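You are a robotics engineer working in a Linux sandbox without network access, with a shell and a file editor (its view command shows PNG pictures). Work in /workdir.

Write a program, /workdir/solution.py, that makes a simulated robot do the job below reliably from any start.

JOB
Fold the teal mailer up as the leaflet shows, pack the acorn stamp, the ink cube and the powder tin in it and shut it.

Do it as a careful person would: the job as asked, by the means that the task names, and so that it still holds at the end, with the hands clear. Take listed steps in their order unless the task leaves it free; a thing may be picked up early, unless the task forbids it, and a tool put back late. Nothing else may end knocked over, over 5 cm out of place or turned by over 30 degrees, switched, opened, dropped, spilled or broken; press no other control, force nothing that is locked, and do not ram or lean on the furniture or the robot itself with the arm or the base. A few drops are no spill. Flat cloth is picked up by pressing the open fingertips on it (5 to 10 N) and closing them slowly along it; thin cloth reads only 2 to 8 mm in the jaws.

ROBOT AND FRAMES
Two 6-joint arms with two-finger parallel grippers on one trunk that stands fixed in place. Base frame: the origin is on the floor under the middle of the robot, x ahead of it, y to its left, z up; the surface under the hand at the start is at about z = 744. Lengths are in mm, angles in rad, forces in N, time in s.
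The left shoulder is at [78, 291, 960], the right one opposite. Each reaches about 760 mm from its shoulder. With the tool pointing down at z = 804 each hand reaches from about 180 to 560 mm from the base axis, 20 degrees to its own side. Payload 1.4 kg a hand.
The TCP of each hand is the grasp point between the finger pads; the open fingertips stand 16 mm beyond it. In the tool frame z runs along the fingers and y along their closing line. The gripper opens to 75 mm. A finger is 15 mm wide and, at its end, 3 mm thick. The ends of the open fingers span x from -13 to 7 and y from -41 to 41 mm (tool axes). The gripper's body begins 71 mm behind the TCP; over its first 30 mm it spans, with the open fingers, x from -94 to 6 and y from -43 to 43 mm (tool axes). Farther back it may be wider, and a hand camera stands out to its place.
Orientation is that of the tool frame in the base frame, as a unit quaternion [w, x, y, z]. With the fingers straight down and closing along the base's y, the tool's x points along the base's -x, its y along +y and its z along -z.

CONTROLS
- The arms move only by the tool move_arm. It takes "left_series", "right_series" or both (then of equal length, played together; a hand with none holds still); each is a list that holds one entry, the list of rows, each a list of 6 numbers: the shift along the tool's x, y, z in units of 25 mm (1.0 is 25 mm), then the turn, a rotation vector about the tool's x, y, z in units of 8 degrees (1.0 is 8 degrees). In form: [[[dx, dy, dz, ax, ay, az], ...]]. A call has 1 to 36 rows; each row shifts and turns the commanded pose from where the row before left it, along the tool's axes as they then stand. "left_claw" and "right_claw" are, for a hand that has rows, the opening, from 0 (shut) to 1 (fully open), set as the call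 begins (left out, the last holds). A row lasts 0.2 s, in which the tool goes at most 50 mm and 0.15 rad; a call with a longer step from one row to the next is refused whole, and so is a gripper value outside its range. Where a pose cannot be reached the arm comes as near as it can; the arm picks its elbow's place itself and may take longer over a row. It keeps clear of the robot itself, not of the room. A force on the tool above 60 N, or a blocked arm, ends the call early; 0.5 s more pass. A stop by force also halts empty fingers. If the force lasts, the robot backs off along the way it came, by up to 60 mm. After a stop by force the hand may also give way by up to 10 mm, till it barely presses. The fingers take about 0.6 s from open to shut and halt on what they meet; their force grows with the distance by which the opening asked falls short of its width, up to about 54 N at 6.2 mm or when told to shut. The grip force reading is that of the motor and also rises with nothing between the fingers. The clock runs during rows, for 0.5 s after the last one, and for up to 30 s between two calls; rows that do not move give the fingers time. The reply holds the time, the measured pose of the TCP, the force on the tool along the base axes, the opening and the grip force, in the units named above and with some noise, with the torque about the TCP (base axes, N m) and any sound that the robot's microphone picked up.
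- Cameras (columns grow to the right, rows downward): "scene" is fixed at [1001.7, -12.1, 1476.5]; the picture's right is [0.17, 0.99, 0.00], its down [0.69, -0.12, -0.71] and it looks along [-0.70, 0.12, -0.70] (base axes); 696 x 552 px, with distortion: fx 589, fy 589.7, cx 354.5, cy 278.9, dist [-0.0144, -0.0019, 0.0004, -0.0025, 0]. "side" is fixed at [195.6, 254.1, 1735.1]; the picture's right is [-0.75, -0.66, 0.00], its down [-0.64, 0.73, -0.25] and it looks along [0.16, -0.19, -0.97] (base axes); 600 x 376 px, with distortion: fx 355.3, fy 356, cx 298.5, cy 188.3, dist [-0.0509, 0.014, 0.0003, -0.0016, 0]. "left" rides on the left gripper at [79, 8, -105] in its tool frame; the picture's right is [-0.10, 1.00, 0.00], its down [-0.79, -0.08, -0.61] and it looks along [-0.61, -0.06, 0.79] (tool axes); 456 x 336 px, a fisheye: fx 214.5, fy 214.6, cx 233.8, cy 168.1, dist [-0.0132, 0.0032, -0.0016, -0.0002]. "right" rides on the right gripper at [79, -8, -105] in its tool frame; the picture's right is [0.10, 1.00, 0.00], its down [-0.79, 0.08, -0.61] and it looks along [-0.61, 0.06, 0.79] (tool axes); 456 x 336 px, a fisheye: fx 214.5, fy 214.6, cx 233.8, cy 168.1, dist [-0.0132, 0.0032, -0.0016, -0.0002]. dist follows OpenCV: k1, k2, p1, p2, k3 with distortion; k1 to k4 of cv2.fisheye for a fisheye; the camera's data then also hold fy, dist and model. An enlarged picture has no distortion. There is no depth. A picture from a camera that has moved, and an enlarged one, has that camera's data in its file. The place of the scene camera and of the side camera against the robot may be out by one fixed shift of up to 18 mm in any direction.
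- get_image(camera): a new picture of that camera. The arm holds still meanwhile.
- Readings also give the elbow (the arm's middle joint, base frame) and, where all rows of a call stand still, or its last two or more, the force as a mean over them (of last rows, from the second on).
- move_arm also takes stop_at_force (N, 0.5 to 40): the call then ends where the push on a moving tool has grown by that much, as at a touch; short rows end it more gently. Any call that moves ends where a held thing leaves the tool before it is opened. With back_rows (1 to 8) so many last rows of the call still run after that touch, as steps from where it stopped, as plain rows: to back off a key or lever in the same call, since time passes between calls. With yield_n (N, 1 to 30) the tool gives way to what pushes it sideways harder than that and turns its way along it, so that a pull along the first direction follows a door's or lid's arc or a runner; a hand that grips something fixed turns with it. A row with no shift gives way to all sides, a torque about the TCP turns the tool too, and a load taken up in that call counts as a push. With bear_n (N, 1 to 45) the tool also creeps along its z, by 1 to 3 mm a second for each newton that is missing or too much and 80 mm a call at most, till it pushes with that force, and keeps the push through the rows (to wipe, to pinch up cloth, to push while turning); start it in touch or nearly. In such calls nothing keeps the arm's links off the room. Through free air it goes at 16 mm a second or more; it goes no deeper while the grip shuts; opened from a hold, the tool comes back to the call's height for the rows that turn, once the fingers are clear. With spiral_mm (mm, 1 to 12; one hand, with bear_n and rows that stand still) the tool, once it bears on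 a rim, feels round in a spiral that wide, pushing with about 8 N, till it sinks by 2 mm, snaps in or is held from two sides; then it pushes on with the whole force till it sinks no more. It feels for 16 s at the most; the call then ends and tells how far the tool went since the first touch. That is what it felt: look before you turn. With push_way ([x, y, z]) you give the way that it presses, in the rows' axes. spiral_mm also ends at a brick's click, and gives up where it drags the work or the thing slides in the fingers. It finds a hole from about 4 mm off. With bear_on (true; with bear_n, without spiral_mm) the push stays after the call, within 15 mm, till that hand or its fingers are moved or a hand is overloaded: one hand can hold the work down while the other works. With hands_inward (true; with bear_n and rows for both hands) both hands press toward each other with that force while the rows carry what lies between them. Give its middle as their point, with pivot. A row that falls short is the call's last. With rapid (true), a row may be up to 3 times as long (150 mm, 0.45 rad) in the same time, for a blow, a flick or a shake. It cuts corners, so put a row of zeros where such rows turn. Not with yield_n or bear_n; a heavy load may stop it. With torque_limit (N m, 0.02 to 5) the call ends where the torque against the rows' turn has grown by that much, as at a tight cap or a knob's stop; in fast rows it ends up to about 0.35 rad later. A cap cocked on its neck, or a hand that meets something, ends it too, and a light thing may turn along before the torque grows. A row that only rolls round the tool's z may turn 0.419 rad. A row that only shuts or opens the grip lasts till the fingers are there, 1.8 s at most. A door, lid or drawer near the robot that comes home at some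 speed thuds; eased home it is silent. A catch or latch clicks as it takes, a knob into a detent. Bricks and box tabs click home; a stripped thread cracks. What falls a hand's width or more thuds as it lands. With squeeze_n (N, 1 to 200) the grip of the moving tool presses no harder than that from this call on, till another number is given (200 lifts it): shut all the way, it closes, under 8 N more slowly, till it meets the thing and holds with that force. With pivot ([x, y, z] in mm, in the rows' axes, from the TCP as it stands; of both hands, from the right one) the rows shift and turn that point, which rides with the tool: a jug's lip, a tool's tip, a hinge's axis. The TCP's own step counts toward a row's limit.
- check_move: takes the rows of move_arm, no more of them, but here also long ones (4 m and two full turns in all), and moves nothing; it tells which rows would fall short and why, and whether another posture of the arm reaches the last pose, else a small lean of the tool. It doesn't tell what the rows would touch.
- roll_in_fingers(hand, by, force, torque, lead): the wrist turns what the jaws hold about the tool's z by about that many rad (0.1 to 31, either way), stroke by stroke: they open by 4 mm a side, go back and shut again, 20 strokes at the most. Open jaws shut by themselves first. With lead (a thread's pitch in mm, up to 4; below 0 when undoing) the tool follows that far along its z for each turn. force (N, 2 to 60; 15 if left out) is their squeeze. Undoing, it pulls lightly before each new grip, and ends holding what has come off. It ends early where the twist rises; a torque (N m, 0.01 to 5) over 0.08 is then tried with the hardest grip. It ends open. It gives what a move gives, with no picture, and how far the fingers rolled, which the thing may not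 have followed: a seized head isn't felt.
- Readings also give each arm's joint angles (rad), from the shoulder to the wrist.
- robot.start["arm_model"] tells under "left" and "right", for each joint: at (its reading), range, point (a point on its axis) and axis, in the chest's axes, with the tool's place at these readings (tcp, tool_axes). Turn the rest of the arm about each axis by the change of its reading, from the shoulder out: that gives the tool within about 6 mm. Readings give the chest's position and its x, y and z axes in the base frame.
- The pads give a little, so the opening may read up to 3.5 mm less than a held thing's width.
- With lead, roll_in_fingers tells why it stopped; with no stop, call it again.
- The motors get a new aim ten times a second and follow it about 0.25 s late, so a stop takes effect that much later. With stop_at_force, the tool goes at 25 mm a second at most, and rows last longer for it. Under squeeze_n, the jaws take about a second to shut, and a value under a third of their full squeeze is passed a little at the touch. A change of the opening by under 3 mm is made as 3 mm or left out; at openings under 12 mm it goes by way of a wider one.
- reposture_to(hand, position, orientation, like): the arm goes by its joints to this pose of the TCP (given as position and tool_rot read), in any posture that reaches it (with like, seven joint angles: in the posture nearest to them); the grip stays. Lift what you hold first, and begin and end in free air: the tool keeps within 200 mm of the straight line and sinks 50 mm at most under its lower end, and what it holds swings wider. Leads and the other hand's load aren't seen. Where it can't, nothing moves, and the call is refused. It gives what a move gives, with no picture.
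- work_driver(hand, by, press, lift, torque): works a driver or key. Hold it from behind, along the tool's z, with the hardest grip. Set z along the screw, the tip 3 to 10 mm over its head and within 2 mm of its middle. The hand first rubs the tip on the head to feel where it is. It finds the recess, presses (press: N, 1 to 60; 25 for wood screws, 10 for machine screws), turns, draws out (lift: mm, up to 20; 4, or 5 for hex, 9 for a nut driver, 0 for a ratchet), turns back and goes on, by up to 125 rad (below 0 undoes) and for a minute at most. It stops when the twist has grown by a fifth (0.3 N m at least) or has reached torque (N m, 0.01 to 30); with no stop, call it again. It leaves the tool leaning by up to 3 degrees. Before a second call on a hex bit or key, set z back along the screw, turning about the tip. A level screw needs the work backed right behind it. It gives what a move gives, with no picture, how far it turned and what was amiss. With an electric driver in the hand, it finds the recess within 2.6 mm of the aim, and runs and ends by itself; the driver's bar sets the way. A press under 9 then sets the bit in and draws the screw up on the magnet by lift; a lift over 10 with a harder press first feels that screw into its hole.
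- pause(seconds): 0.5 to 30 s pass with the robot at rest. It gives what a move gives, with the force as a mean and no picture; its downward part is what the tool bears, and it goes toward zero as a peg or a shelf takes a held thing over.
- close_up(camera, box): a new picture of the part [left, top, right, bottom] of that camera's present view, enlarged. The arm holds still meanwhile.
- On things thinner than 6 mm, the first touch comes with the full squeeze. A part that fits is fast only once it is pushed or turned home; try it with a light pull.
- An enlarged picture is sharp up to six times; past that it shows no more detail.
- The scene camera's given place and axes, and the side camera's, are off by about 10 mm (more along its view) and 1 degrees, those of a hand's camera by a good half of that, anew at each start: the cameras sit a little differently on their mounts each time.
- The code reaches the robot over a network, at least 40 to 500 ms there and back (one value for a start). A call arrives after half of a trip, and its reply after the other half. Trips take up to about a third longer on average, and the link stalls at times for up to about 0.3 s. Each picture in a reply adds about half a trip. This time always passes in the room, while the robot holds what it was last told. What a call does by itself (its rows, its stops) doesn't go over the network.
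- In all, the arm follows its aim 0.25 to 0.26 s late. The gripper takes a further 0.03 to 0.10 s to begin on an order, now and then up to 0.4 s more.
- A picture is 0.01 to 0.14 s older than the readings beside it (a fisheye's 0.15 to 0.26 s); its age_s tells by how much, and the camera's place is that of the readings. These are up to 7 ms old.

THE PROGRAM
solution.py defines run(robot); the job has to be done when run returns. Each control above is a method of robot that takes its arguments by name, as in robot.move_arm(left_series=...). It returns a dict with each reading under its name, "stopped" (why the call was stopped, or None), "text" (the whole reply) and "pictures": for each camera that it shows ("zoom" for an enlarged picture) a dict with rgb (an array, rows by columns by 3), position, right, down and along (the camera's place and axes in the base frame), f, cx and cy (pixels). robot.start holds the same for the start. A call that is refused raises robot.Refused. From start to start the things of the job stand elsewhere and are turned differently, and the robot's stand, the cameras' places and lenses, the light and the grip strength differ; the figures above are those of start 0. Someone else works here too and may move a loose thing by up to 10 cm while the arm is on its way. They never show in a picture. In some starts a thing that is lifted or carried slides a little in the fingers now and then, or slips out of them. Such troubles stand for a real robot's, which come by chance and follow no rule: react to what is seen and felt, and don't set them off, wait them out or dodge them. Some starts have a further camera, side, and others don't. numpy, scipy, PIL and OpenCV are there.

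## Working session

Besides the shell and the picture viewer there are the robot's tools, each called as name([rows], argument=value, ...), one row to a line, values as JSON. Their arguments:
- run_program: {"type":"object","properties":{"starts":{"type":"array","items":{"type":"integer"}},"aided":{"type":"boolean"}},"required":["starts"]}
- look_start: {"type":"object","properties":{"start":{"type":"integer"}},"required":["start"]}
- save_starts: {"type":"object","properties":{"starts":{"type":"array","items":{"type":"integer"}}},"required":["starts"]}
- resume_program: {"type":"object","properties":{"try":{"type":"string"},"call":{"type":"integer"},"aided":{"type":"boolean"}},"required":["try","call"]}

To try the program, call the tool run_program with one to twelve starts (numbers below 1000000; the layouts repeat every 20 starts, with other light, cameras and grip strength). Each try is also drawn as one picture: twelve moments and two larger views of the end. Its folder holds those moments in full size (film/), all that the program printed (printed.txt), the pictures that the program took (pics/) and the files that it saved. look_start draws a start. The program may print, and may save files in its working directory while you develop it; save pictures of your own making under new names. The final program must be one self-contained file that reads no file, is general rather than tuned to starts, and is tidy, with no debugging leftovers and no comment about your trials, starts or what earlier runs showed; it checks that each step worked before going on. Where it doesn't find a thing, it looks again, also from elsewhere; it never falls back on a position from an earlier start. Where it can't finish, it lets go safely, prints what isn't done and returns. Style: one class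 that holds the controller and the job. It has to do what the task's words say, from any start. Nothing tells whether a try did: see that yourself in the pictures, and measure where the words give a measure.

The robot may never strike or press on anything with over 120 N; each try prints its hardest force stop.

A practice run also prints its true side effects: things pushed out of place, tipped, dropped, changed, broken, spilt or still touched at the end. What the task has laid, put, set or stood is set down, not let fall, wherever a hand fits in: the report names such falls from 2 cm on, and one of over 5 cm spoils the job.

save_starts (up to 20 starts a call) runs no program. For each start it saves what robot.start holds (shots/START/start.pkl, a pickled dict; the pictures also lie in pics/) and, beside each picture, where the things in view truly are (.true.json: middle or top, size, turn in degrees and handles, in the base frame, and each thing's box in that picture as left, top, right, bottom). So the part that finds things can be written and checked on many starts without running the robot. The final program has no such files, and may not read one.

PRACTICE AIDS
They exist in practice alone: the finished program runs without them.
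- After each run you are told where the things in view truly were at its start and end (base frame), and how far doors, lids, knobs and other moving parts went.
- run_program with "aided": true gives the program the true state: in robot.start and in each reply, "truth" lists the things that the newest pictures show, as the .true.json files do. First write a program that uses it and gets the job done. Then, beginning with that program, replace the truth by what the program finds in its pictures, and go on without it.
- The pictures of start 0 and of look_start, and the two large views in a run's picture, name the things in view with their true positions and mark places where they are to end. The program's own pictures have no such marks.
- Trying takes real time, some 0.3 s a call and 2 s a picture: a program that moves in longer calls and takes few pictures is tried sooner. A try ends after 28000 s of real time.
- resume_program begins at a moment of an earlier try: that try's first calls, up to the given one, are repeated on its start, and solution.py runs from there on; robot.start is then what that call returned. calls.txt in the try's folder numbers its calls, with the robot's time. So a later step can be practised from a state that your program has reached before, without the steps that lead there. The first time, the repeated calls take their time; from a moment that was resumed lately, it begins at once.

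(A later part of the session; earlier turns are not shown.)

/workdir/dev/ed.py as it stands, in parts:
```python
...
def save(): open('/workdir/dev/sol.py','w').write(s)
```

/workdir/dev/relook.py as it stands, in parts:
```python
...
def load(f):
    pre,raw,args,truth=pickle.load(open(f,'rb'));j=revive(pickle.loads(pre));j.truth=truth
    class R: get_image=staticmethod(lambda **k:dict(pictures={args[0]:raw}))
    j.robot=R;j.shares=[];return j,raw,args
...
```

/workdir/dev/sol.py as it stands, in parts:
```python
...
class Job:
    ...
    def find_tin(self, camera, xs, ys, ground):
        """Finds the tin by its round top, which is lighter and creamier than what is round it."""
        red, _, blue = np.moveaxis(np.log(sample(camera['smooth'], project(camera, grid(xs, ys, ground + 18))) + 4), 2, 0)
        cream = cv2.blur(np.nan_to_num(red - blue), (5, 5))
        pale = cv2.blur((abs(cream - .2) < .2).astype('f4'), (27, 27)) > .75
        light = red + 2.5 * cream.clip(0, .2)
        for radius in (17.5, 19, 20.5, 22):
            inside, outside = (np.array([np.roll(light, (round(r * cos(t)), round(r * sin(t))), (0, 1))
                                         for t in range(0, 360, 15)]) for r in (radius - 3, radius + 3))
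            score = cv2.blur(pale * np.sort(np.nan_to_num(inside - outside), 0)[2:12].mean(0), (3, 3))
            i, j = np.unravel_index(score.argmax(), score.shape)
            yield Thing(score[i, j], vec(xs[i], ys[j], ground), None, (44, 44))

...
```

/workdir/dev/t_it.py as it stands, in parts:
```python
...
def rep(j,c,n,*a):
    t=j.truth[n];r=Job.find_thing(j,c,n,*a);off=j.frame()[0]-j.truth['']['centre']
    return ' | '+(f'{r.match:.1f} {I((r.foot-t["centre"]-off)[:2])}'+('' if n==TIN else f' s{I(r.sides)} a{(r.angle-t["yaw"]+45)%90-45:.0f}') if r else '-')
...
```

```bash
cd /workdir && cat dev/hook.py && cat dev/ed.py && cat dev/s dev/o && cat solution.py
```

```text
"""development wrapper round sol.Job: logging, checkpoints, truth"""
import sys,os,glob,pickle,time
import sol
from sol import *
np.set_printoptions(precision=1,suppress=True,linewidth=200)
TN={'front':'front wall','back':'back wall','lid':'lid','tuck':'tuck flap'}
for h in HANDS: TN.update({h+' wing':h+' lid wing',h+' front ear':h+' front ear',h+' back ear':h+' back ear',h+' outer':h+' outer wall',h+' top':h+' wall top',h+' inner':h+' inner wall'})
short=lambda n:''.join(w[0] for w in n.split())
I=lambda v:' '.join(str(int(round(x))) for x in v)
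class Proxy:
    def __init__(s,r,job): s.r=r;s.job=job;s.start=r.start;s.Refused=r.Refused
    def __getattr__(s,n):
        def f(**k):
            r=getattr(s.r,n)(**k);s.job.n+=1;s.job.note(r);return r
        return f
LOW={'move','go','to','shift','grip','sweep','hold','unhold','hold_floor','look','inspect','where','park','f','<lambda>'}
class Dev(Job):
    cheat=False;quiet=False
    def __init__(s,robot):
        s.n=0;s.truth={};s.old={};s.done=[];s.nl=0;super().__init__(robot);s.attach(robot);s.z0=s.truth['']['centre'][2] if s.truth else 0
    def attach(s,r): s.sim=r if type(r).__name__=='Sim' else None;s.robot=Proxy(r,s);s.note(r.start)
    def state(s): return {k:v for k,v in s.__dict__.items() if k not in('robot','sim','labels','cam','debug')}
    def note(s,r):
        for t in r.get('truth') or []: s.truth[t['name'].replace('teal mailer','').strip()]=t
    def where(s):
        f=sys._getframe(1)
        while f.f_code.co_name in LOW: f=f.f_back
        return f.f_lineno
    def ang(s,full=False):
        if not s.truth: return ''
        d={short(k):round(t['now']) for k,t in s.truth.items() if 'now' in t}
        t=s.truth[''];d.update(zip(['X','Y','Z','yaw','tilt'],map(round,list(t['centre'])+[t['yaw'],t['tilt']])))
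        Q=rot(np.radians(t['yaw'])*Z)
        for n in THINGS:
            if n in s.truth and np.linalg.norm(p:=np.subtract(s.truth[n]['centre'],t['centre'])@Q)<110: d.update(zip([n[0].upper()+c for c in 'xyzt'],map(round,[*p,s.truth[n].get('tilt',0)])))
        old={} if full else s.old;ch={k:v for k,v in d.items() if abs(v-old.get(k,0))>1};s.old={**old,**ch}
        return ' '.join(f'{k}={v}' for k,v in ch.items())+(' {'+s.sim.flush()+'}' if s.sim else '').replace(' {}','')
    def send(s,poses,options):
        r=super().send(poses,options)
        if r: print('  STOP',s.n,r[:220])
        for l in s.readings['text'].split('\n'):
            if l.startswith('heard'): print('  ',l)
        return r
    def solve(s,h,aim,m=0):
        p=super().solve(h,aim,m);q=s.posture[h];t,R=s.corrected(h,*s.chain(h,q))
        s.give=np.maximum(s.give,[np.linalg.norm(t+R@aim.tip-aim.point),np.degrees(np.linalg.norm(rotvec(R@aim.axes.T)))]);return p
    give=np.zeros(2)
    def move(s,aims,*a,**k):
        s.give=np.zeros(2)
        try: super().move(aims,*a,**k)
        finally:
            o,Q=s.frame();an=s.ang();t=''
            for h in aims:
                e=s.tip(h)-(s.aims[h].point-o)@Q
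                if an or not s.sim or abs(e).max()>5: t+=f' {h[0].upper()} {I(s.tip(h))} e {I(e)} F {I(s.readings[h+"_force"]@Q)} g{s.gap(h):.0f}'
            if s.give[0]>2 or s.give[1]>5: t+=' GIVE '+I(s.give)
            if t and not s.quiet: print(f' {s.where()}'+('' if s.sim else f'#{s.n}')+t,'|',an)
    def true_place(s):
        t=s.truth[''];a=np.radians(t['yaw']);a+=round((s.estimate[PLACE][3]-a)/np.pi)*np.pi
        return np.r_[t['centre'][:2],s.z0,a]
    def true_folds(s): return np.array([s.truth['']['tilt']*(s.fold('floor')>0)]+[s.truth.get(TN[n],{}).get('now',0)*(n!='back' or s.fold('floor')==0) for n in list(PANELS)[1:]])
    def develop(s,c): return c and super().develop(c)
    def fit(s,*a): r=super().fit(*a);s.shares.append(r[4]);return r
    def look(s,name,*a,**k):
        if s.sim:
            if not s.fold('floor'): s.estimate[PLACE]=s.true_place()
            s.folds=s.true_folds();return True
        s.shares=[];pre=pickle.dumps(s.state());p0=s.estimate[PLACE].copy();t0=s.tip(name) if name in HANDS else ZERO
        ok=super().look(name,*a,**k);s.nl+=1
        pickle.dump((pre,s.raw,(name,None,a,k),s.truth),open(f'look{s.nl:03d}.pkl','wb'))
        cv2.imwrite(f's{s.nl:03d}_{s.where()}.png',s.overlay(s.raw,name))
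        tf=s.true_folds() if s.truth else s.folds
        if not s.quiet: print(f' {s.where()} look{s.nl} {name[0].upper()}','/'.join('%.2f'%x for x in s.shares),'' if ok else 'BAD','d',I((s.estimate[PLACE]-p0)*[1,1,1,57]),'tip',I(s.tip(name)-t0) if name in HANDS else '',*[f'{short(n)}={s.fold(n):.0f}({tf[NUMBER[n]]:.0f})' for n in PANELS if abs(s.fold(n)-tf[NUMBER[n]])>(3.5 if s.play[NUMBER[n]] else 9) or not s.truth and s.play[NUMBER[n]]])
        return ok
    def picture(s,name,box=None):
        if s.sim: return
        class R:
            def get_image(_,**k): r=real.get_image(**k);s.raw=r['pictures'][name];return r
            def close_up(_,**k): r=real.close_up(**k);s.raw=r['pictures']['zoom'];return r
        real=s.robot;s.robot=R()
        try: return super().picture(name,box)
        finally: s.robot=real
    def placed(s,raw,name):
        class R: get_image=staticmethod(lambda **k:dict(pictures={name:raw}))
        real=s.robot;s.robot=R
        try: return Job.picture(s,name)
        finally: s.robot=real
    def overlay(s,raw,name):
        c=s.placed(raw,name);_,_,P,_,outer=s.edges(c,s.folds);im=cv2.resize(raw['rgb'][...,::-1],None,fx=2,fy=2,interpolation=cv2.INTER_CUBIC)
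        for p,o in zip(project(c,P),outer): cv2.circle(im,tuple(np.clip(p*2+1,-9,9999).astype(int).tolist()),1,(0,0,255) if o else (0,255,255),-1)
        return im
    def state(s): return {k:v for k,v in s.__dict__.items() if k not in('robot','sim','labels','cam','debug','raw')}
    def calibrate(s,h):
        if not s.sim: super().calibrate(h)
    def find_mailer(s):
        if s.sim: s.park(*HANDS);s.look(LEFT)
        else: super().find_mailer()
    def survey(s):
        if not s.sim: return super().survey()
        s.room=np.full([len(c) for c in CHART],99.)
    def lay_out(s):
        if s.sim and os.environ.get('STAY'): return s.survey()
        super().lay_out()
    def best_place(s,*a):
        r=super().best_place(*a)
        if s.sim and os.environ.get('STAY')=='2': r=s.place()
        print('   place',I(s.place()),'->',I(r),'room',s.clearance(r[None],a[0]));return r
    def find_thing(s,c,n,*a):
        t=s.truth.get(n)
        if s.sim: return Thing(1,vec(*t['centre'][:2],s.z0+5),None if n==TIN else t['yaw'],t['size'][:2])
        r=super().find_thing(c,n,*a);s.nl+=1;pickle.dump((pickle.dumps(s.state()),s.raw,(n,a),s.truth),open(f'find{s.nl:03d}.pkl','wb'))
        print('   find',s.nl,n,r and f'{r.match:.2f} {I(r.foot[:2])} {I(r.sides)} a{r.angle and round(r.angle)}',t and I(t['centre'][:2]));return r
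    def shot(s,views=((-60,25),),r=200,cam=None):
        if s.sim: return s.sim.shot('',views)
        cam=cam or ('side' if 'side' in s.cams else 'scene');c=s.cams[cam];P=s.frame()[0]+40*Z;u,v=project(c,P);r=r*c['f']/np.linalg.norm(P-c['position']);H,W=c['shape'];a=r*W/H
        s.nl+=1;cv2.imwrite(f'c{s.nl:03d}.png',s.robot.close_up(camera=cam,box=[int(max(0,u-a)),int(max(0,v-r)),int(min(W,u+a)),int(min(H,v+r))])['pictures']['zoom']['rgb'][...,::-1])
def start(robot,cls=Dev):
    if not robot.start.get('clock'):
        j=cls(robot);j.cams={n:dict(c,rgb=0,shape=c['rgb'].shape[:2]) for n,c in robot.start['pictures'].items()};j.st={k:v for k,v in robot.start.items() if k!='pictures'};return j
    best=[]
    for f in sorted(glob.glob('/workdir/runs/*/ck_*.pkl'))[::-1]:
        if abs(float(f.split('_')[-1][:-4])-robot.start['clock'])>3: continue
        d=pickle.load(open(f,'rb'));e=max(np.abs(np.subtract(d['readings'][h+'_position'],robot.start[h+'_position'])).max() for h in HANDS);best.append((round(e/.5),len(best),f,d))
    if best and min(best)[0]<8:
        print('resume',min(best)[:3]);j=revive(min(best)[3],robot,cls);j.readings=robot.start;return j
    raise RuntimeError('no checkpoint %s %s'%(robot.start['clock'],[b[:3] for b in best]))
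def revive(d,robot=None,cls=Dev):
    class R: start=d['st'];Refused=ValueError
    j=cls(R);j.__dict__.update(d);j.attach(robot or R);j.table_hue={h:v if np.ndim(v) else vec(1,1/v,1/v).astype('f4') for h,v in j.table_hue.items()};return j
def play(j,last=None,save=None):
    for i,(name,step) in enumerate(j.steps()):
        if j.done and i<=[n for n,_ in j.steps()].index(j.done[-1]): continue
        print(f'== {i} {name}, from call {j.n}')
        try: j.attempt(step) if hasattr(j,'attempt') else step()
        except Trouble as e:
            j.shot([(-60,25),(-150,25)],260);print('FAILED',i,name,e);return False
        j.done.append(name);j.readings=j.robot.pause(seconds=.5);print('  ',j.ang(True))
        if save: save(i)
        else: pickle.dump(j.state(),open(f'ck_{j.n}_{j.readings["clock"]}.pkl','wb'))
        if i==last: break
    print('OK to',i,'call',j.n,'clock',j.readings['clock']);return True
s=open('/workdir/dev/sol.py').read()
def rep(a,b,n=1):
    global s
    assert s.count(a)==n or (n==0 and s.count(a)),(s.count(a),a)
    s=s.replace(a,b)
def method(name,text):
    """replace a method (or add it before steps)"""
    global s
    import re
    m=re.search(r'    def %s\(.*?(?=\n    def |\n    # ----|\n\ndef |\Z)'%name,s,re.S)
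    text=text.strip('\n')+'\n' if text else ''
    if m: s=s[:m.start()]+text+s[m.end()+(not text):]
    else: i=s.index('    def steps(');s=s[:i]+text+'\n'+s[i:]
def save(): open('/workdir/dev/sol.py','w').write(s)
#!/bin/bash
cd /workdir/dev; OMP_NUM_THREADS=1 python sim.py "$@" 2>&1 | cut -c1-${W:-170}
#!/bin/bash
# o RUN FROMSTAGE [TOSTAGE]: only lines with changes/looks
sed -n "/^== $2 /,/^== ${3:-99} /p" /workdir/runs/$1*/out.txt | grep -v '| *$' | sed 's/ e [-0-9 ]* F/ F/' | cut -c1-${W:-130}
import sys,io,contextlib,traceback
sys.path.insert(0,'/workdir/dev')
def run(robot):
    import exp
    o=io.StringIO()
    with contextlib.redirect_stdout(o):
        try: exp.run(robot)
        except Exception: print(traceback.format_exc())
    open('out.txt','w').write(o.getvalue())
    print(*o.getvalue().split('\n')[-3:],sep='\n')
```

```bash
cd /workdir && cat dev/sim.py | cut -c1-260
```

```text
"""offline MuJoCo replica. usage: sim.py [-p x,y,yaw] [-f stage] [-t stage] [-q]   (exp.run is played; -f resumes before that stage)"""
import sys,mujoco,time,io,contextlib,glob
from lib import *
import col,dry
from scipy.spatial import ConvexHull
S=lambda a,k=1e-3:' '.join('%.6g'%x for x in np.ravel(a)*k)
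def rect(a,b,c,d): return [(a,c),(b,c),(b,d),(a,d)]
def panels():
    P={'':(None,None,None,0,[rect(-87.3,87.3,-54,54)]+[rect(87.3*k,95.7*k,*y) for k in(-1,1) for y in((-54,-40),(-17,17),(40,54))]+[rect(91.5*k,95.7*k,-40,40) for k in(-1,1)])}
    P['front wall']=('',(0,-54),(-1,0),187,[rect(-93.7,93.7,-111.5,-54)])
    P['back wall']=('',(0,54),(1,0),187,[rect(-93.7,93.7,54,112)])
    P['lid']=('back wall',(0,112),(1,0),171,[rect(-85.5,85.5,112,217)])
    P['tuck flap']=('lid',(0,217),(1,0),161,[[(-80.5,217),(80.5,217),(80.5,248),(74,263.5),(58.5,270),(-58.5,270),(-74,263.5),(-80.5,248)]])
    for n,k in('left ',-1),('right ',1):
        m=lambda p,j=1:[(k*x,j*y) for x,y in p]
        P[n+'lid wing']=('lid',(84.4*k,0),(0,-k),96,[m([(84.4,210),(134,194),(134,160),(120,136),(100,119),(84.4,114)])])
        for w,j in('front',-1),('back',1): P[n+w+' ear']=(w+' wall',(92.4*k,0),(0,-k),53,[m([(94.2,57.7),(143,60),(143,94),(118,108),(94.2,110)],j)])
        P[n+'outer wall']=('',(95.7*k,0),(0,-k),111,[m(rect(95.7,154,-55.5,55.5))])
        P[n+'wall top']=(n+'outer wall',(154*k,0),(0,-k),108,[m(rect(154,160.6,-51,51))])
        P[n+'inner wall']=(n+'wall top',(160.6*k,0),(0,-k),102,[m([(160.6,-51),(217,-48.5),(217,48.5),(160.6,51)]),m(rect(217,220.1,20,38)),m(rect(217,220.1,-38,-20))])
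    return P
PAN=panels();MU=os.environ.get('MU','.45')
def mesh(A,pts): A.append(f'<mesh name="m{len(A)}" vertex="{S(pts)}"/>');return f'type="mesh" mesh="m{len(A)-1}"'
def build(arms,x,y,yaw,z,items):
    A=[];act=[];eq=[]
    def pan(n):
        par,o,ax,L,polys=PAN[n];s=f'<body name="p{n}"'+(f' pos="{S([x,y,z+.1])}" euler="0 0 {yaw}"><freejoint/>' if par is None else f'><joint name="{n}" pos="{S([*o,0])}" axis="{S([*ax,0],1)}" armature="3e-4" damping="{L*4e-5}" frictionloss="{L*.135e-3}" solr
        for i,p in enumerate(polys):
            t=1.4 if 'inner' in n and i else 1.5
            s+=f'<geom name="{"".join(w[0] for w in n.split()) or "floor"}{"tab" if t<1.5 else ""}#{i}" {mesh(A,[(*q,h) for q in p for h in(-t,t)])} density="180" friction="{MU}" contype="1" conaffinity="15"/>'
        return s+''.join(pan(c) for c in PAN if PAN[c][0]==n)+'</body>'
    W=pan('')
    for h,bit in zip(H,(2,4)):
        a=arms[h];F=dry.frames(a,a.at);cc=f'contype="{bit}" conaffinity="{14-bit}" mass="0"';c=h[0].upper()
        for j in range(6):
            W+=f'<body gravcomp="1"><inertial pos="{S(a.pt[min(j+1,5)])}" mass="{[.3,1,.7,.4,.3,.5][j]}" diaginertia=".001 .001 .001"/><joint name="{h}{j}" pos="{S(a.pt[j])}" axis="{S(a.ax[j],1)}" damping="{Ctl.K[j]*9e-5}" frictionloss="{[.6,.6,.6,.08,.06,.03]
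            act.append(f'<position joint="{h}{j}" kp="{Ctl.K[j]/1e3}"/>')
            for i,(l,p,q,ra,rb) in enumerate(col.CAP[:5]):
                if l==j-1: W+=f'<geom name="{c}{["upper","elbow","fore","j4","j5"][i]}" type="capsule" size="{(ra+rb)/2e3}" fromto="{S([F[l][0]+F[l][1]@p,F[l][0]+F[l][1]@q])}" {cc} friction=".6"/>'
        W+=f'<body name="{h}" pos="{S(a.tcp)}" quat="{S(np.roll(Rot.from_matrix(a.R0).as_quat(),1),1)}"><geom name="{c}body" type="box" pos="-.044 0 -.08" size=".05 .044 .01" {cc} friction=".6"/><geom name="{c}motor" type="capsule" fromto="-.044 0 -.1 -.044 0 
        for k in 1,-1:
            lv=[(16,-7,0,2.5),(-11,-30,0,7),(-42,-60,1,20),(-56,-94,1,26),(-70,-94,1,27)]
            W+=f'<body gravcomp="1"><inertial pos="0 0 -.03" mass=".06" diaginertia="4e-5 4e-5 4e-5"/><joint name="{h}f{k}" type="slide" axis="0 {k} 0" range="0 .0375" damping="100" armature=".3"/>'
            for i in range(4): W+=f'<geom name="{c}{"pad" if i==0 else "fin"}{"+-"[k<0]}#{i}" {mesh(A,[(xx,k*yy,l[0]) for l in lv[i:i+2] for xx in(l[1],6.7) for yy in l[2:]])} {cc} friction="{1 if i==0 else .7}" condim="4"/>'
            W+='</body>'
        act.append(f'<position joint="{h}f1" kp="35000" forcerange="-100 100"/>');eq.append(f'<joint joint1="{h}f1" joint2="{h}f-1" solref=".004 1" solimp=".999 .999 .001"/>')
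        W+='</body>'*7
    for t in items:
        sz=np.array(t['size'])/2;W+=f'<body name="{t["name"]}" pos="{S([*t["centre"][:2],z-1.5+sz[2]])}" euler="0 0 {t["yaw"]}"><freejoint/><geom name="{t["name"].split()[1]}" '+(f'type="cylinder" size="{S(sz[1:])}"' if 'tin' in t['name'] else f'type="box" siz
    return mujoco.MjModel.from_xml_string(f'''<mujoco><option timestep=".002" cone="elliptic" impratio="100" integrator="implicitfast"/><default><geom solref=".008 1" solimp=".9 .98 .001"/></default><asset>{"".join(A)}</asset>
<worldbody><geom name="table" type="plane" pos="0 0 {(z-1.5)/1e3}" size="1 1 1" friction="{MU}" contype="8" conaffinity="15"/>{W}</worldbody><equality>{"".join(eq)}</equality><actuator>{"".join(act)}</actuator></mujoco>''')
class Sim:
    Refused=ValueError
    def __init__(s,x,y,yaw,z=737,start=14,verbose=True):
        st=pickle.load(open(f'/workdir/shots/{start}/start.pkl','rb'));s.A={h:Arm(st['arm_model'][h],np.array(st['chest position'])) for h in H};s.verbose=verbose;s.z=z
        s.items=[dict(name='acorn stamp',centre=[485,-214],size=[50,38,20],yaw=34),dict(name='ink cube',centre=[522,-275],size=[36,36,18],yaw=20),dict(name='powder tin',centre=[549,-341],size=[43,43,18],yaw=0)]
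        s.m=m=build(s.A,x,y,yaw,z,s.items);m.dof_armature[:6]=[.2]*3+[1e-3]*3;s.d=d=mujoco.MjData(m);mujoco.mj_setConst(m,d);s.N=list(PAN)[1:]
        s.jid=np.array([m.joint(n).id for n in s.N]);s.qa=m.jnt_qposadr[s.jid];s.L=np.array([PAN[n][3] for n in s.N])
        s.st=dict(rest=np.zeros(16),anchor=np.zeros(16),E=np.full(16,9.),P={h:s.A[h].fk(s.A[h].at) for h in H},q={h:s.A[h].at for h in H},g={h:1. for h in H},gc={h:1. for h in H},lock={h:0 for h in H})
        s.ja={h:[m.joint(f'{h}{j}').qposadr[0] for j in range(6)] for h in H}
        for h in H: d.joint(h+'f1').qpos=d.joint(h+'f-1').qpos=.0375
        s.gn=[m.geom(i).name.split('#')[0] for i in range(m.ngeom)];s.con={};s.warn=set();s.tick({});s.base=st;s.start=dict(st,**s.rep());s.start['clock']=0;s.nshot=0
    def q(s,h): return s.d.qpos[s.ja[h]]+s.A[h].at
    def force(s,h):
        J=s.A[h].jac(s.q(h))[2];return -np.linalg.solve(J.T,Ctl.K*(s.st['q'][h]-s.q(h))-Ctl.K*.09*s.d.qvel[s.m.joint(h+'0').dofadr[0]:][:6])[:3]
    def tick(s,q1,T=.2):
        m,d,t=s.m,s.d,s.st;q0=dict(t['q']);n=int(round(T/.02));f=np.zeros(6)
        for i in range(n):
            for k,h in enumerate(H):
                if h in q1: t['q'][h]=q0[h]+(q1[h]-q0[h])*(i+1)/n
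                t['gc'][h]+=np.clip((t['g'][h] or -.1)-t['gc'][h],-.033,.033)
                d.ctrl[7*k:7*k+6]=t['q'][h]-s.A[h].at;d.ctrl[7*k+6]=.0375*t['gc'][h]
            a=np.degrees(d.qpos[s.qa]);up=.5*(a-9)>np.maximum(t['rest'],0);t['anchor'][up]=.5*(a[up]-9)
            r=np.where(up,t['anchor'],np.minimum(t['rest'],t['anchor']+np.where(t['anchor']>5,.25,.5)*(a-t['anchor']+9+.25*t['anchor'])));t['rest']=r=np.where(r<0,np.maximum(r,np.minimum(0,a-t['E'])),r)
            r[np.array(['ear' in n for n in s.N])&(a<-36)&(t['anchor']==0)]=-45;t['E'][r==-45]=37
            t['E']=np.maximum(t['E'],np.abs(a-r));m.qpos_spring[s.qa]=np.radians(r);m.jnt_stiffness[s.jid]=1.35e-3*s.L/np.radians(t['E'])*(.8+.2*np.sqrt(t['E']/30))
            for h in H:
                ii=[s.N.index(h+n) for n in(' outer wall',' wall top',' inner wall')]
                if not t['lock'][h] and a[ii[1]]>79 and a[ii].sum()>268 and a[ii[0]]<93: t['lock'][h]=1;s.snd='heard: click, click'
                if t['lock'][h]: m.qpos_spring[s.qa[ii]]=np.radians([90,82,98]);m.jnt_stiffness[s.jid[ii]]=5
            mujoco.mj_step(m,d,10)
            if i%3==0:
                for c,(g1,g2) in enumerate(d.contact.geom):
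                    a,b=sorted([s.gn[g1],s.gn[g2]])
                    if b=='table' and a[0] not in 'LR' or a=='table' or all(t['lock'].values()) and a[1:] in('fe','be','w') and b[1:] in('ow','iw','wt'): continue
                    mujoco.mj_contactForce(m,d,c,f)
                    if f[0]>.25: s.con[a+'/'+b]=max(s.con.get(a+'/'+b,0),f[0])
    def pinched(s,h):
        c=h[0].upper();T={'+':set(),'-':set()}
        for g in s.d.contact.geom:
            a,b=sorted(s.gn[i] for i in g)
            if a[0]==c and a[-1] in T and b!='table': T[a[-1]].add(b)
        return bool(T['+']&T['-']) and s.st['g'][h]==0
    def rep(s,stop=None):
        d=s.d;r=dict(stopped=stop,text=s.__dict__.pop('snd',''),clock=round(d.time,1))
        for h in H:
            p,R=s.A[h].fk(s.q(h));r.update({h+'_position':p,h+'_tool_rot':np.roll(Rot.from_matrix(R).as_quat(),1),h+'_joint angles':np.insert(s.q(h),2,0),h+'_finger_gap':round(max(2.5*s.pinched(h),d.joint(h+'f1').qpos[0]*2e3+2.5*(s.st['g'][h]==0)),1),h+'_force
        def thing(n,b): R=b.xmat.reshape(3,3);return dict(name=n,centre=list(b.xpos*1e3),yaw=np.degrees(np.arctan2(R[1,0],R[0,0])),tilt=np.degrees(np.arccos(min(1,R[2,2]))))
        r['truth']=[thing('teal mailer',d.body('p'))]+[dict(name='teal mailer '+n,now=round(a,1)) for n,a in zip(s.N,np.degrees(d.qpos[s.qa]).tolist())]+[dict(thing(t['name'],d.body(t['name'])),size=t['size']) for t in s.items]
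        return r
    def move_arm(s,**k):
        hs=[h for h in H if h+'_series' in k];t=s.st;stop=None
        for h in hs: t['g'][h]=k.get(h+'_claw',t['g'][h])
        if 'squeeze_n' in k:
            for h in hs: s.m.actuator_forcerange[7*H.index(h)+6,0]=-2*min(50,k['squeeze_n'])
        for i in range(len(k[hs[0]+'_series'][0])):
            q={}
            for h in hs:
                r=np.array(k[h+'_series'][0][i]);p,R=t['P'][h];t['P'][h]=p+R@r[:3]*25,R@rotv(np.radians(r[3:]*8))
                assert np.linalg.norm(r[:3])<=2 and np.radians(np.linalg.norm(r[3:])*8)<=.15
                q[h],e=s.A[h].ik(*t['P'][h],t['q'][h])
                if e>2: s.warn.add('!IK')
            s.tick(q)
            B={h:col.spheres(dry.frames(s.A[h],t['q'][h]),6,75*t['g'][h]) for h in H};dd=col.pairs(*B.values())[:10,:10]
            if dd.min()<15: s.warn.add('!ARM%d-%d'%np.unravel_index(dd.argmin(),dd.shape))
            for h in hs:
                P,r=B[h]
                if min((np.hypot(np.maximum(P[3:,:,0]-160,0),np.maximum(np.abs(P[3:,:,2]-835)-35,0))-r[3:]).min(),(np.linalg.norm(P[4:,:,:2]-s.A[h].pt[0,:2],axis=-1)-r[4:]).min()-65)<10: s.warn.add('!PLATE')
            if max(np.linalg.norm(s.force(h)) for h in hs)>65:
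                stop='force';s.warn.add('!FORCE')
                for h in H: t['q'][h]=s.q(h);t['P'][h]=s.A[h].fk(s.q(h))
                break
        s.tick({},.5);return s.rep(stop)
    def flush(s):
        o=' '.join([f'{k}:{v:.0f}' for k,v in s.con.items() if k not in getattr(s,'prev',{}) or v>2*s.prev[k]+3]+sorted(s.warn));s.prev=s.con;s.con={};s.warn=set();return o
    def pause(s,seconds): s.tick({},seconds);return s.rep()
    def get_image(s,**k): return dict(s.rep(),pictures=dict(s.base['pictures'],zoom=s.base['pictures']['scene']))
    close_up=get_image
    def draw(s,az=-60,el=25,W=520,span=520):
        m,d=s.m,s.d;C=d.body('p').xpos*1e3+[0,0,90];R=d.body('p').xmat.reshape(3,3);a=np.arctan2(R[1,0],R[0,0])+np.radians(az);e=np.radians(el)
        n=np.array([np.cos(a)*np.cos(e),np.sin(a)*np.cos(e),np.sin(e)]);u=np.array([-np.sin(a),np.cos(a),0]);B=np.array([u,np.cross(u,n),n])*W/span
        im=np.full((W*4//5,W,3),235,'u1');zb=np.full(im.shape[:2],-1e9);ball=Rot.random(40,1).apply([1,0,0])
        for g in range(1,m.ngeom):
            z=m.geom_size[g];ty=m.geom_type[g];i=m.geom_dataid[g]
            P=m.mesh_vert[m.mesh_vertadr[i]:][:m.mesh_vertnum[i]] if ty==7 else np.array([(a,b,c) for a in(-1,1) for b in(-1,1) for c in(-1,1)])*z if ty==6 else np.vstack([(ball*z[0] if ty==3 else [(z[0]*np.cos(t),z[0]*np.sin(t),0) for t in np.arange(16)*np.pi
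            P=((P@d.geom_xmat[g].reshape(3,3).T+d.geom_xpos[g])*1e3-C)@B.T+[W/2,W*.4,0];hull=ConvexHull(P)
            c=np.array({'L':(90,90,200),'R':(200,130,90)}.get(s.gn[g][0],(130+sum(map(ord,s.gn[g]))*37%90,210,60)))
            for f,q in zip(hull.simplices,hull.equations):
                if q[2]<.02: continue
                lo=np.clip(P[f,:2].min(0),0,[W,W*.8]).astype(int);hi=np.clip(P[f,:2].max(0)+2,0,[W,W*.8]).astype(int)
                if (hi<=lo).any(): continue
                k=np.zeros((hi-lo)[::-1],'u1');cv2.fillConvexPoly(k,np.round((P[f,:2]-lo)*16).astype('i4'),1,shift=4);Y,X=np.nonzero(k);X+=lo[0];Y+=lo[1]
                D=np.clip(-(q[0]*X+q[1]*Y+q[3])/q[2],P[f,2].min(),P[f,2].max());ok=D>zb[Y,X];zb[Y[ok],X[ok]]=D[ok];im[Y[ok],X[ok]]=c*(.55+.45*(q[:3]@unit([.4,-.7,.6])))
        return im
    def shot(s,tag='',views=((-60,25),),**k):
        for v in views: s.nshot+=1;cv2.imwrite(f'/workdir/runs/0_sim/s{s.nshot:03d}_{tag}.png',s.draw(*v,**k))
    def dump(s): return dict(st=s.st,qpos=s.d.qpos.copy(),time=s.d.time)
    def load(s,k): s.st=k['st'];s.d.qpos[:]=k['qpos'];s.d.time=k['time'];s.tick({})
if __name__=='__main__':
    import argparse,importlib
    a=argparse.ArgumentParser();a.add_argument('-p',default='374,121,-84');a.add_argument('-f',type=int,default=0);a.add_argument('-t',type=int);a.add_argument('-m',default='hook');a=a.parse_args()
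    import hook;mod=importlib.import_module(a.m);D='/workdir/runs/0_sim';os.makedirs(D,exist_ok=True);os.chdir(D)
    for f in glob.glob('s*'): os.remove(f)
    r=Sim(*map(float,a.p.split(',')));t0=time.time()
    if a.f: k,d=pickle.load(open(f'k_{a.p}_{a.f-1}.pkl','rb'));r.load(k);r.start=r.rep();j=hook.revive(d,r,mod.Dev)
    else: j=hook.start(r,mod.Dev)
    hook.play(j,a.t,lambda i:pickle.dump((r.dump(),j.state()),open(f'k_{a.p}_{i}.pkl','wb')))
    print('real',round(time.time()-t0))
```

```bash
cd /workdir && cat dev/t_f.py dev/t_it.py; ls runs | tail -20; df -h /workdir | tail -1
```

```text
"""t_f.py RUN:ids  show finder inputs"""
from relook import *
def loadf(f):
    pre,raw,(n,a),truth=pickle.load(open(f,'rb'));j=revive(pickle.loads(pre));j.truth=truth;return j,j.develop(j.placed(raw,RIGHT)),n,a
if __name__=='__main__':
  ims=[]
  for arg in sys.argv[1:]:
    run,ids=arg.split(':')
    for i in ids.split(','):
        j,c,n,a=loadf(glob.glob(f'/workdir/runs/{run}*/find{int(i):03d}.pkl')[0]);r=Job.find_thing(j,c,n,*a);print(i,n,r,j.table_hue[RIGHT]*100)
        p=j.truth[n]['centre'] if j.truth else a[0];G=project(c,grid(p[0]+np.arange(56,-56,-1/3),p[1]+np.arange(56,-56,-1/3),j.frame()[0][2]+23));w=np.nan_to_num(sample(c['smooth'],G));L=np.log(w+4)
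        ims.append(np.hstack([c['rgb'][...,::-1],w[...,::-1].clip(0,255)]+[np.dstack([(v*200).clip(0,255)]*3) for v in(L[...,0]-L[...,1],L[...,0]-L[...,2])]).astype('u1'));print(np.percentile((L[...,0]-L[...,1])[120:216,120:216],[30,50,70,80,90])*100)
  sheet(ims,1)
from t_f import *
def rep(j,c,n,*a):
    t=j.truth[n];r=Job.find_thing(j,c,n,*a);off=j.frame()[0]-j.truth['']['centre']
    return ' | '+(f'{r.match:.1f} {I((r.foot-t["centre"]-off)[:2])}'+('' if n==TIN else f' s{I(r.sides)} a{(r.angle-t["yaw"]+45)%90-45:.0f}') if r else '-')
if 'a' in sys.argv:
  for f in sorted(glob.glob('/workdir/runs/061*/data.pkl')):
    st,D=pickle.load(open(f,'rb'));j=revive(st);j.table_hue={};k,raw,a=load(f[:-8]+'look007.pkl');j.readings=k.readings;j.develop(j.placed(raw,a[0]))
    for tag,c,j.readings in D[3:]:
        c=j.develop(c);print(f[23:25],tag[:3]+''.join(rep(j,c,n,*((vec(470,-200,0),280) if tag=='survey' else (j.truth[n]['centre'],150))) for n in THINGS))
  for i in range(37,52,3):
    j,c,n,a=loadf(f'/workdir/runs/062_start42/find{i:03d}.pkl');print(i,''.join(rep(j,c,n,*a) for n in THINGS))
062_start41
062_start42
062_start46
063_start41
064_start46
065_start46
067_start42
067_start46
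067_start51
068_start42
068_start44
068_start46
068_start51
069_start46
070_start60
070_start61
070_start64
070_start67
070_start68
0_sim
/dev/vda        252G  4.5G   77G   6% /
```

```bash
cd /workdir/dev && python t_it.py a > /tmp/before.txt; python - <<'E'
from ed import *
rep("pale = cv2.blur((abs(cream - .2) < .2).astype('f4'), (27, 27)) > .75","pale = cv2.blur((abs(cream - .14) < .26).astype('f4'), (27, 27)) > .75")
save()
E
python t_it.py a > /tmp/after.txt; diff /tmp/before.txt /tmp/after.txt; ls ../runs/070_start67/find*; python t_f.py 070_start67:$(ls ../runs/070_start67/find* | sed 's/.*find0*//;s/.pkl//' | awk 'NR%3==0' | paste -sd,); grep find ../runs/070_start67/out.txt | head -4
```

```text
../runs/070_start67/find012.pkl
../runs/070_start67/find013.pkl
../runs/070_start67/find014.pkl
../runs/070_start67/find015.pkl
../runs/070_start67/find016.pkl
../runs/070_start67/find017.pkl
../runs/070_start67/find018.pkl
../runs/070_start67/find019.pkl
../runs/070_start67/find020.pkl
../runs/070_start67/find021.pkl
../runs/070_start67/find022.pkl
../runs/070_start67/find023.pkl
../runs/070_start67/find024.pkl
../runs/070_start67/find025.pkl
../runs/070_start67/find026.pkl
14 powder tin None [100.   91.4  80.8]
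[-5.1  0.   2.4  3.4  4.9]
17 powder tin None [100.   91.4  80.8]
[0. 0. 0. 0. 0.]
20 powder tin Thing(match=np.float32(0.7444694), foot=array([265. , -71. , 741.3]), angle=None, sides=(44, 44)) [100.   91.4  80.8]
[-0.3  1.3  2.1  2.9  4. ]
23 powder tin None [100.   91.4  80.8]
[0. 0. 0. 0. 0.]
26 powder tin Thing(match=np.float32(0.7333792), foot=array([ 276. , -154. ,  741.3]), angle=None, sides=(44, 44)) [100.   91.4  80.8]
[0.6 1.4 2.2 3.  3.7]
== 0 find the mailer, from call 0
   find 12 acorn stamp 0.36 314 -220 31 44 a18 312 -212
   find 13 ink cube None 289 -139
   find 14 powder tin None 278 -63
```

```bash
cd /workdir/dev && grep find ../runs/070_start67/out.txt; python t_f.py 070_start67:14,20,25
```

```text
== 0 find the mailer, from call 0
   find 12 acorn stamp 0.36 314 -220 31 44 a18 312 -212
   find 13 ink cube None 289 -139
   find 14 powder tin None 278 -63
   find 15 acorn stamp None 312 -212
   find 16 ink cube None 289 -139
   find 17 powder tin None 278 -63
   find 18 acorn stamp None 312 -212
   find 19 ink cube 0.77 276 -147 40 39 a90 289 -139
   find 20 powder tin None 278 -63
   find 21 acorn stamp None 312 -212
   find 22 ink cube None 289 -139
   find 23 powder tin None 278 -63
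   find 24 acorn stamp 0.73 298 -227 54 41 a21 312 -212
   find 25 ink cube 0.72 276 -155 40 40 a6 289 -139
   find 26 powder tin None 278 -63
14 powder tin None [100.   91.4  80.8]
[-5.1  0.   2.4  3.4  4.9]
20 powder tin Thing(match=np.float32(0.7444694), foot=array([265. , -71. , 741.3]), angle=None, sides=(44, 44)) [100.   91.4  80.8]
[-0.3  1.3  2.1  2.9  4. ]
25 ink cube Thing(match=np.float64(0.7201488169666235), foot=array([ 276.1, -154.6,  741.3]), angle=5.710593223571777, sides=(39.70198440551758, 40.199501037597656)) [100.   91.4  80.8]
[ 2.1  5.  14.4 22.3 26.8]
```

View /workdir/v/a.png

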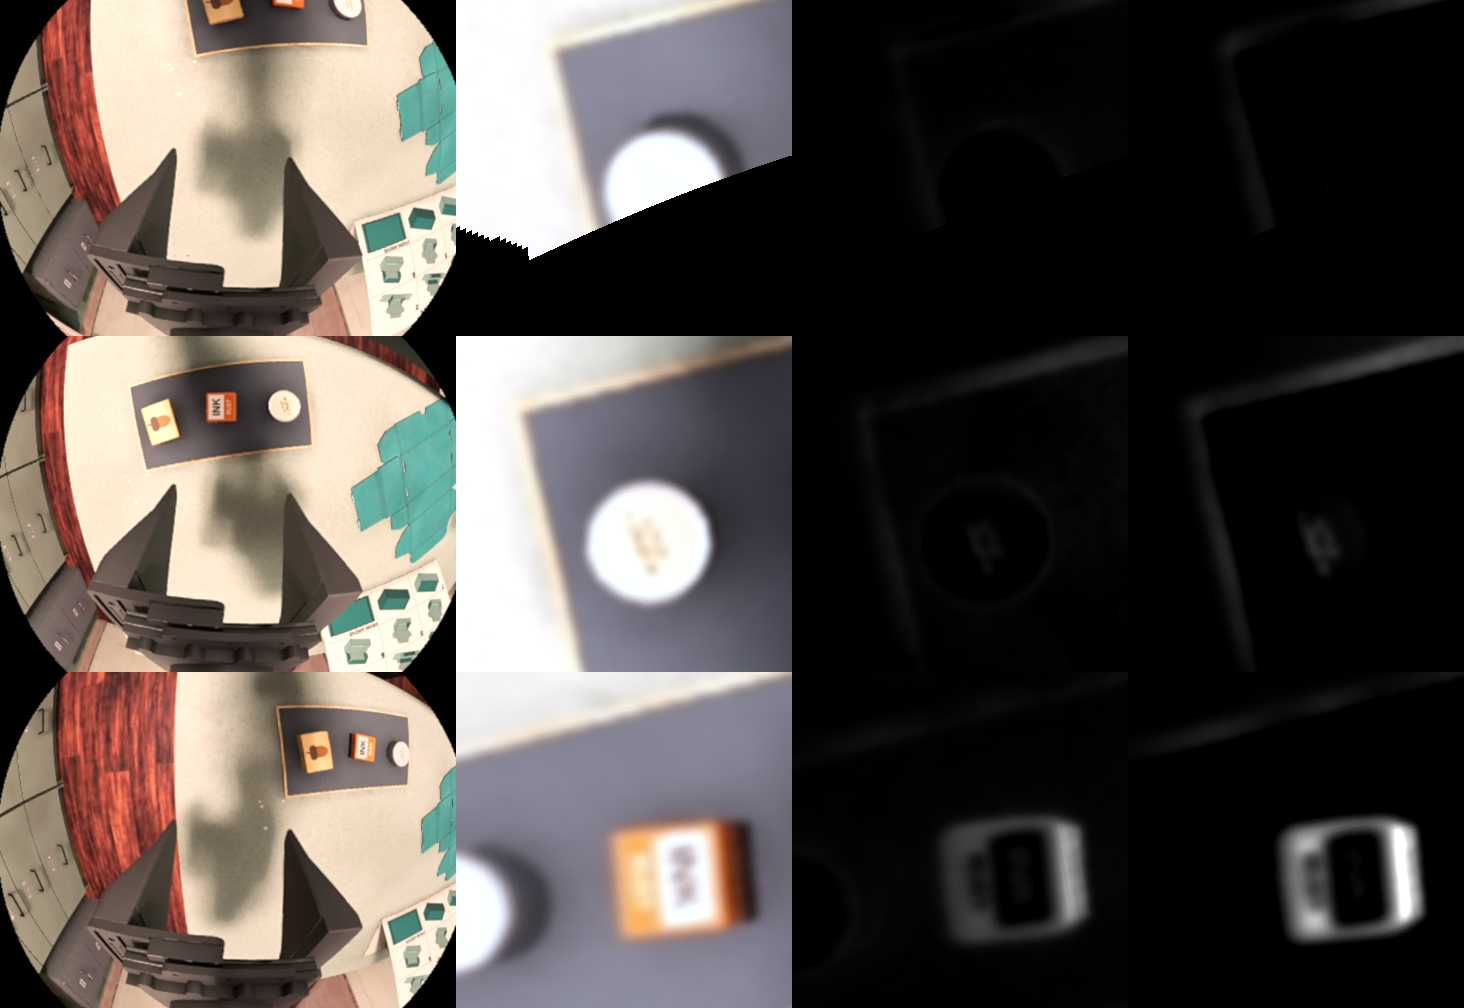

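```bash
cd /workdir/dev && cat relook.py; ls ../shots | tr '\n' ' '; ls ../shots/0 ../shots/0/pics; python -c "
import json;d=json.load(open('../shots/0/pics/000_right.true.json'));print(str(d)[:900])"
```

```text
"""relook.py [-t] [-d] RUN:ids ...   replay saved looks offline; -t true folds as prior; draws v/a.png"""
from hook import *
def load(f):
    pre,raw,args,truth=pickle.load(open(f,'rb'));j=revive(pickle.loads(pre));j.truth=truth
    class R: get_image=staticmethod(lambda **k:dict(pictures={args[0]:raw}))
    j.robot=R;j.shares=[];return j,raw,args
def draw(j,raw,name,tag):
    im=(255*(cv2.resize(raw['rgb'][...,::-1],None,fx=1.5,fy=1.5,interpolation=cv2.INTER_CUBIC)/255)**.7).astype('u1')
    for p,v,o,g in zip(*j.debug):
        if v: cv2.circle(im,tuple(np.clip(p*1.5+.75,-9,9999).astype(int).tolist()),2 if o else 1,[[(255,0,255),(0,255,255)],[(0,0,255),(0,255,0)]][int(o)][int(g)],-1)
    cv2.putText(im,tag,(3,16),0,.6,(0,0,255),2);return im
def sheet(ims,cols=3,f='a'):
    cols=min(cols,len(ims))
    while len(ims)%cols: ims.append(0*ims[0])
    cv2.imwrite(f'/workdir/v/{f}.png',np.vstack([np.hstack(ims[i:i+cols]) for i in range(0,len(ims),cols)]))
def files(args):
    for a in args:
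        if a[0]=='-': continue
        run,_,ids=a.partition(':')
        for f in sorted(glob.glob(f'/workdir/runs/{run}*/look*.pkl')):
            if not ids or int(f[-7:-4]) in eval(f'np.r_[{ids.replace("-",":1+")}]'): yield f
if __name__=='__main__':
    ims=[]
    for f in files(sys.argv[1:]):
        j,raw,(name,spreads,a,k)=load(f);tf=j.true_folds() if j.truth else j.folds
        if '-t' in sys.argv: j.folds=tf.copy()
        if '-r' in sys.argv:
            lock=[n for n in PANELS if any(tf[NUMBER[h+' top']]>80 and (n in('front','back') or h in n and 'wing' not in n) for h in HANDS)]
            j.play=np.array([6.*(abs(tf[i])>3 and n not in lock) for n,i in NUMBER.items()]);j.folds=tf+np.random.randn(len(tf))*j.play*1.3
        t0=time.time();p0=j.tip(name);ok=Job.look(j,name,*a,**k)
        print(f[14:-4],name[0],np.round(j.shares,2).tolist(),ok,I(j.tip(name)-p0),*[f'{short(n)}={j.fold(n):.0f}({tf[i]:.0f})' for n,i in NUMBER.items() if abs(j.fold(n)-tf[i])>2.5],'%.1fs'%(time.time()-t0))
        ims.append(draw(j,raw,name,f[-7:-4]))
    sheet(ims[:9])
0 1 10 11 12 13 14 15 16 17 18 19 2 200 201 202 203 204 205 206 207 208 209 210 211 212 213 214 215 216 217 218 219 3 4 5 6 7 8 9 ../shots/0:
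pics
start.pkl

../shots/0/pics:
000_left.json
000_left.png
000_left.true.json
000_right.json
000_right.png
000_right.true.json
000_scene.json
000_scene.png
000_scene.true.json
000_side.json
000_side.png
000_side.true.json
{'time_s': 0.0, 'things': [{'name': 'teal mailer', 'centre': [340.0, 232.0, 746.0], 'size': [191.0, 108.0, 3.0], 'yaw': -64.0, 'tilt': 0, 'foot_top_z': [744.0, 747.0], 'box': [320, 78, 400, 156]}, {'name': 'acorn stamp', 'centre': [431.0, -208.0, 763.0], 'size': [50.0, 38.0, 20.0], 'yaw': -124.0, 'tilt': 0, 'foot_top_z': [753.0, 773.0], 'box': [146, 140, 165, 159]}, {'name': 'teal mailer inside', 'top': [343.0, 234.0, 747.0], 'size': [147.0, 81.0], 'yaw': -64.0}, {'name': 'ink cube', 'centre': [370.0, -162.0, 761.0], 'size': [34.0, 34.0, 18.0], 'yaw': -138.0, 'tilt': 0, 'foot_top_z': [753.0, 770.0], 'box': [167, 113, 193, 139]}, {'name': 'powder tin', 'centre': [315.0, -108.0, 761.0], 'size': [43.0, 43.0, 17.0], 'yaw': -120.0, 'tilt': 0, 'foot_top_z': [753.0, 770.0], 'box': [195, 88, 221, 113]}, {'name': 'teal mailer front wall', 'centre': [265.0, 196.0, 746.0], 'moves': 'turns', 'axis':
```

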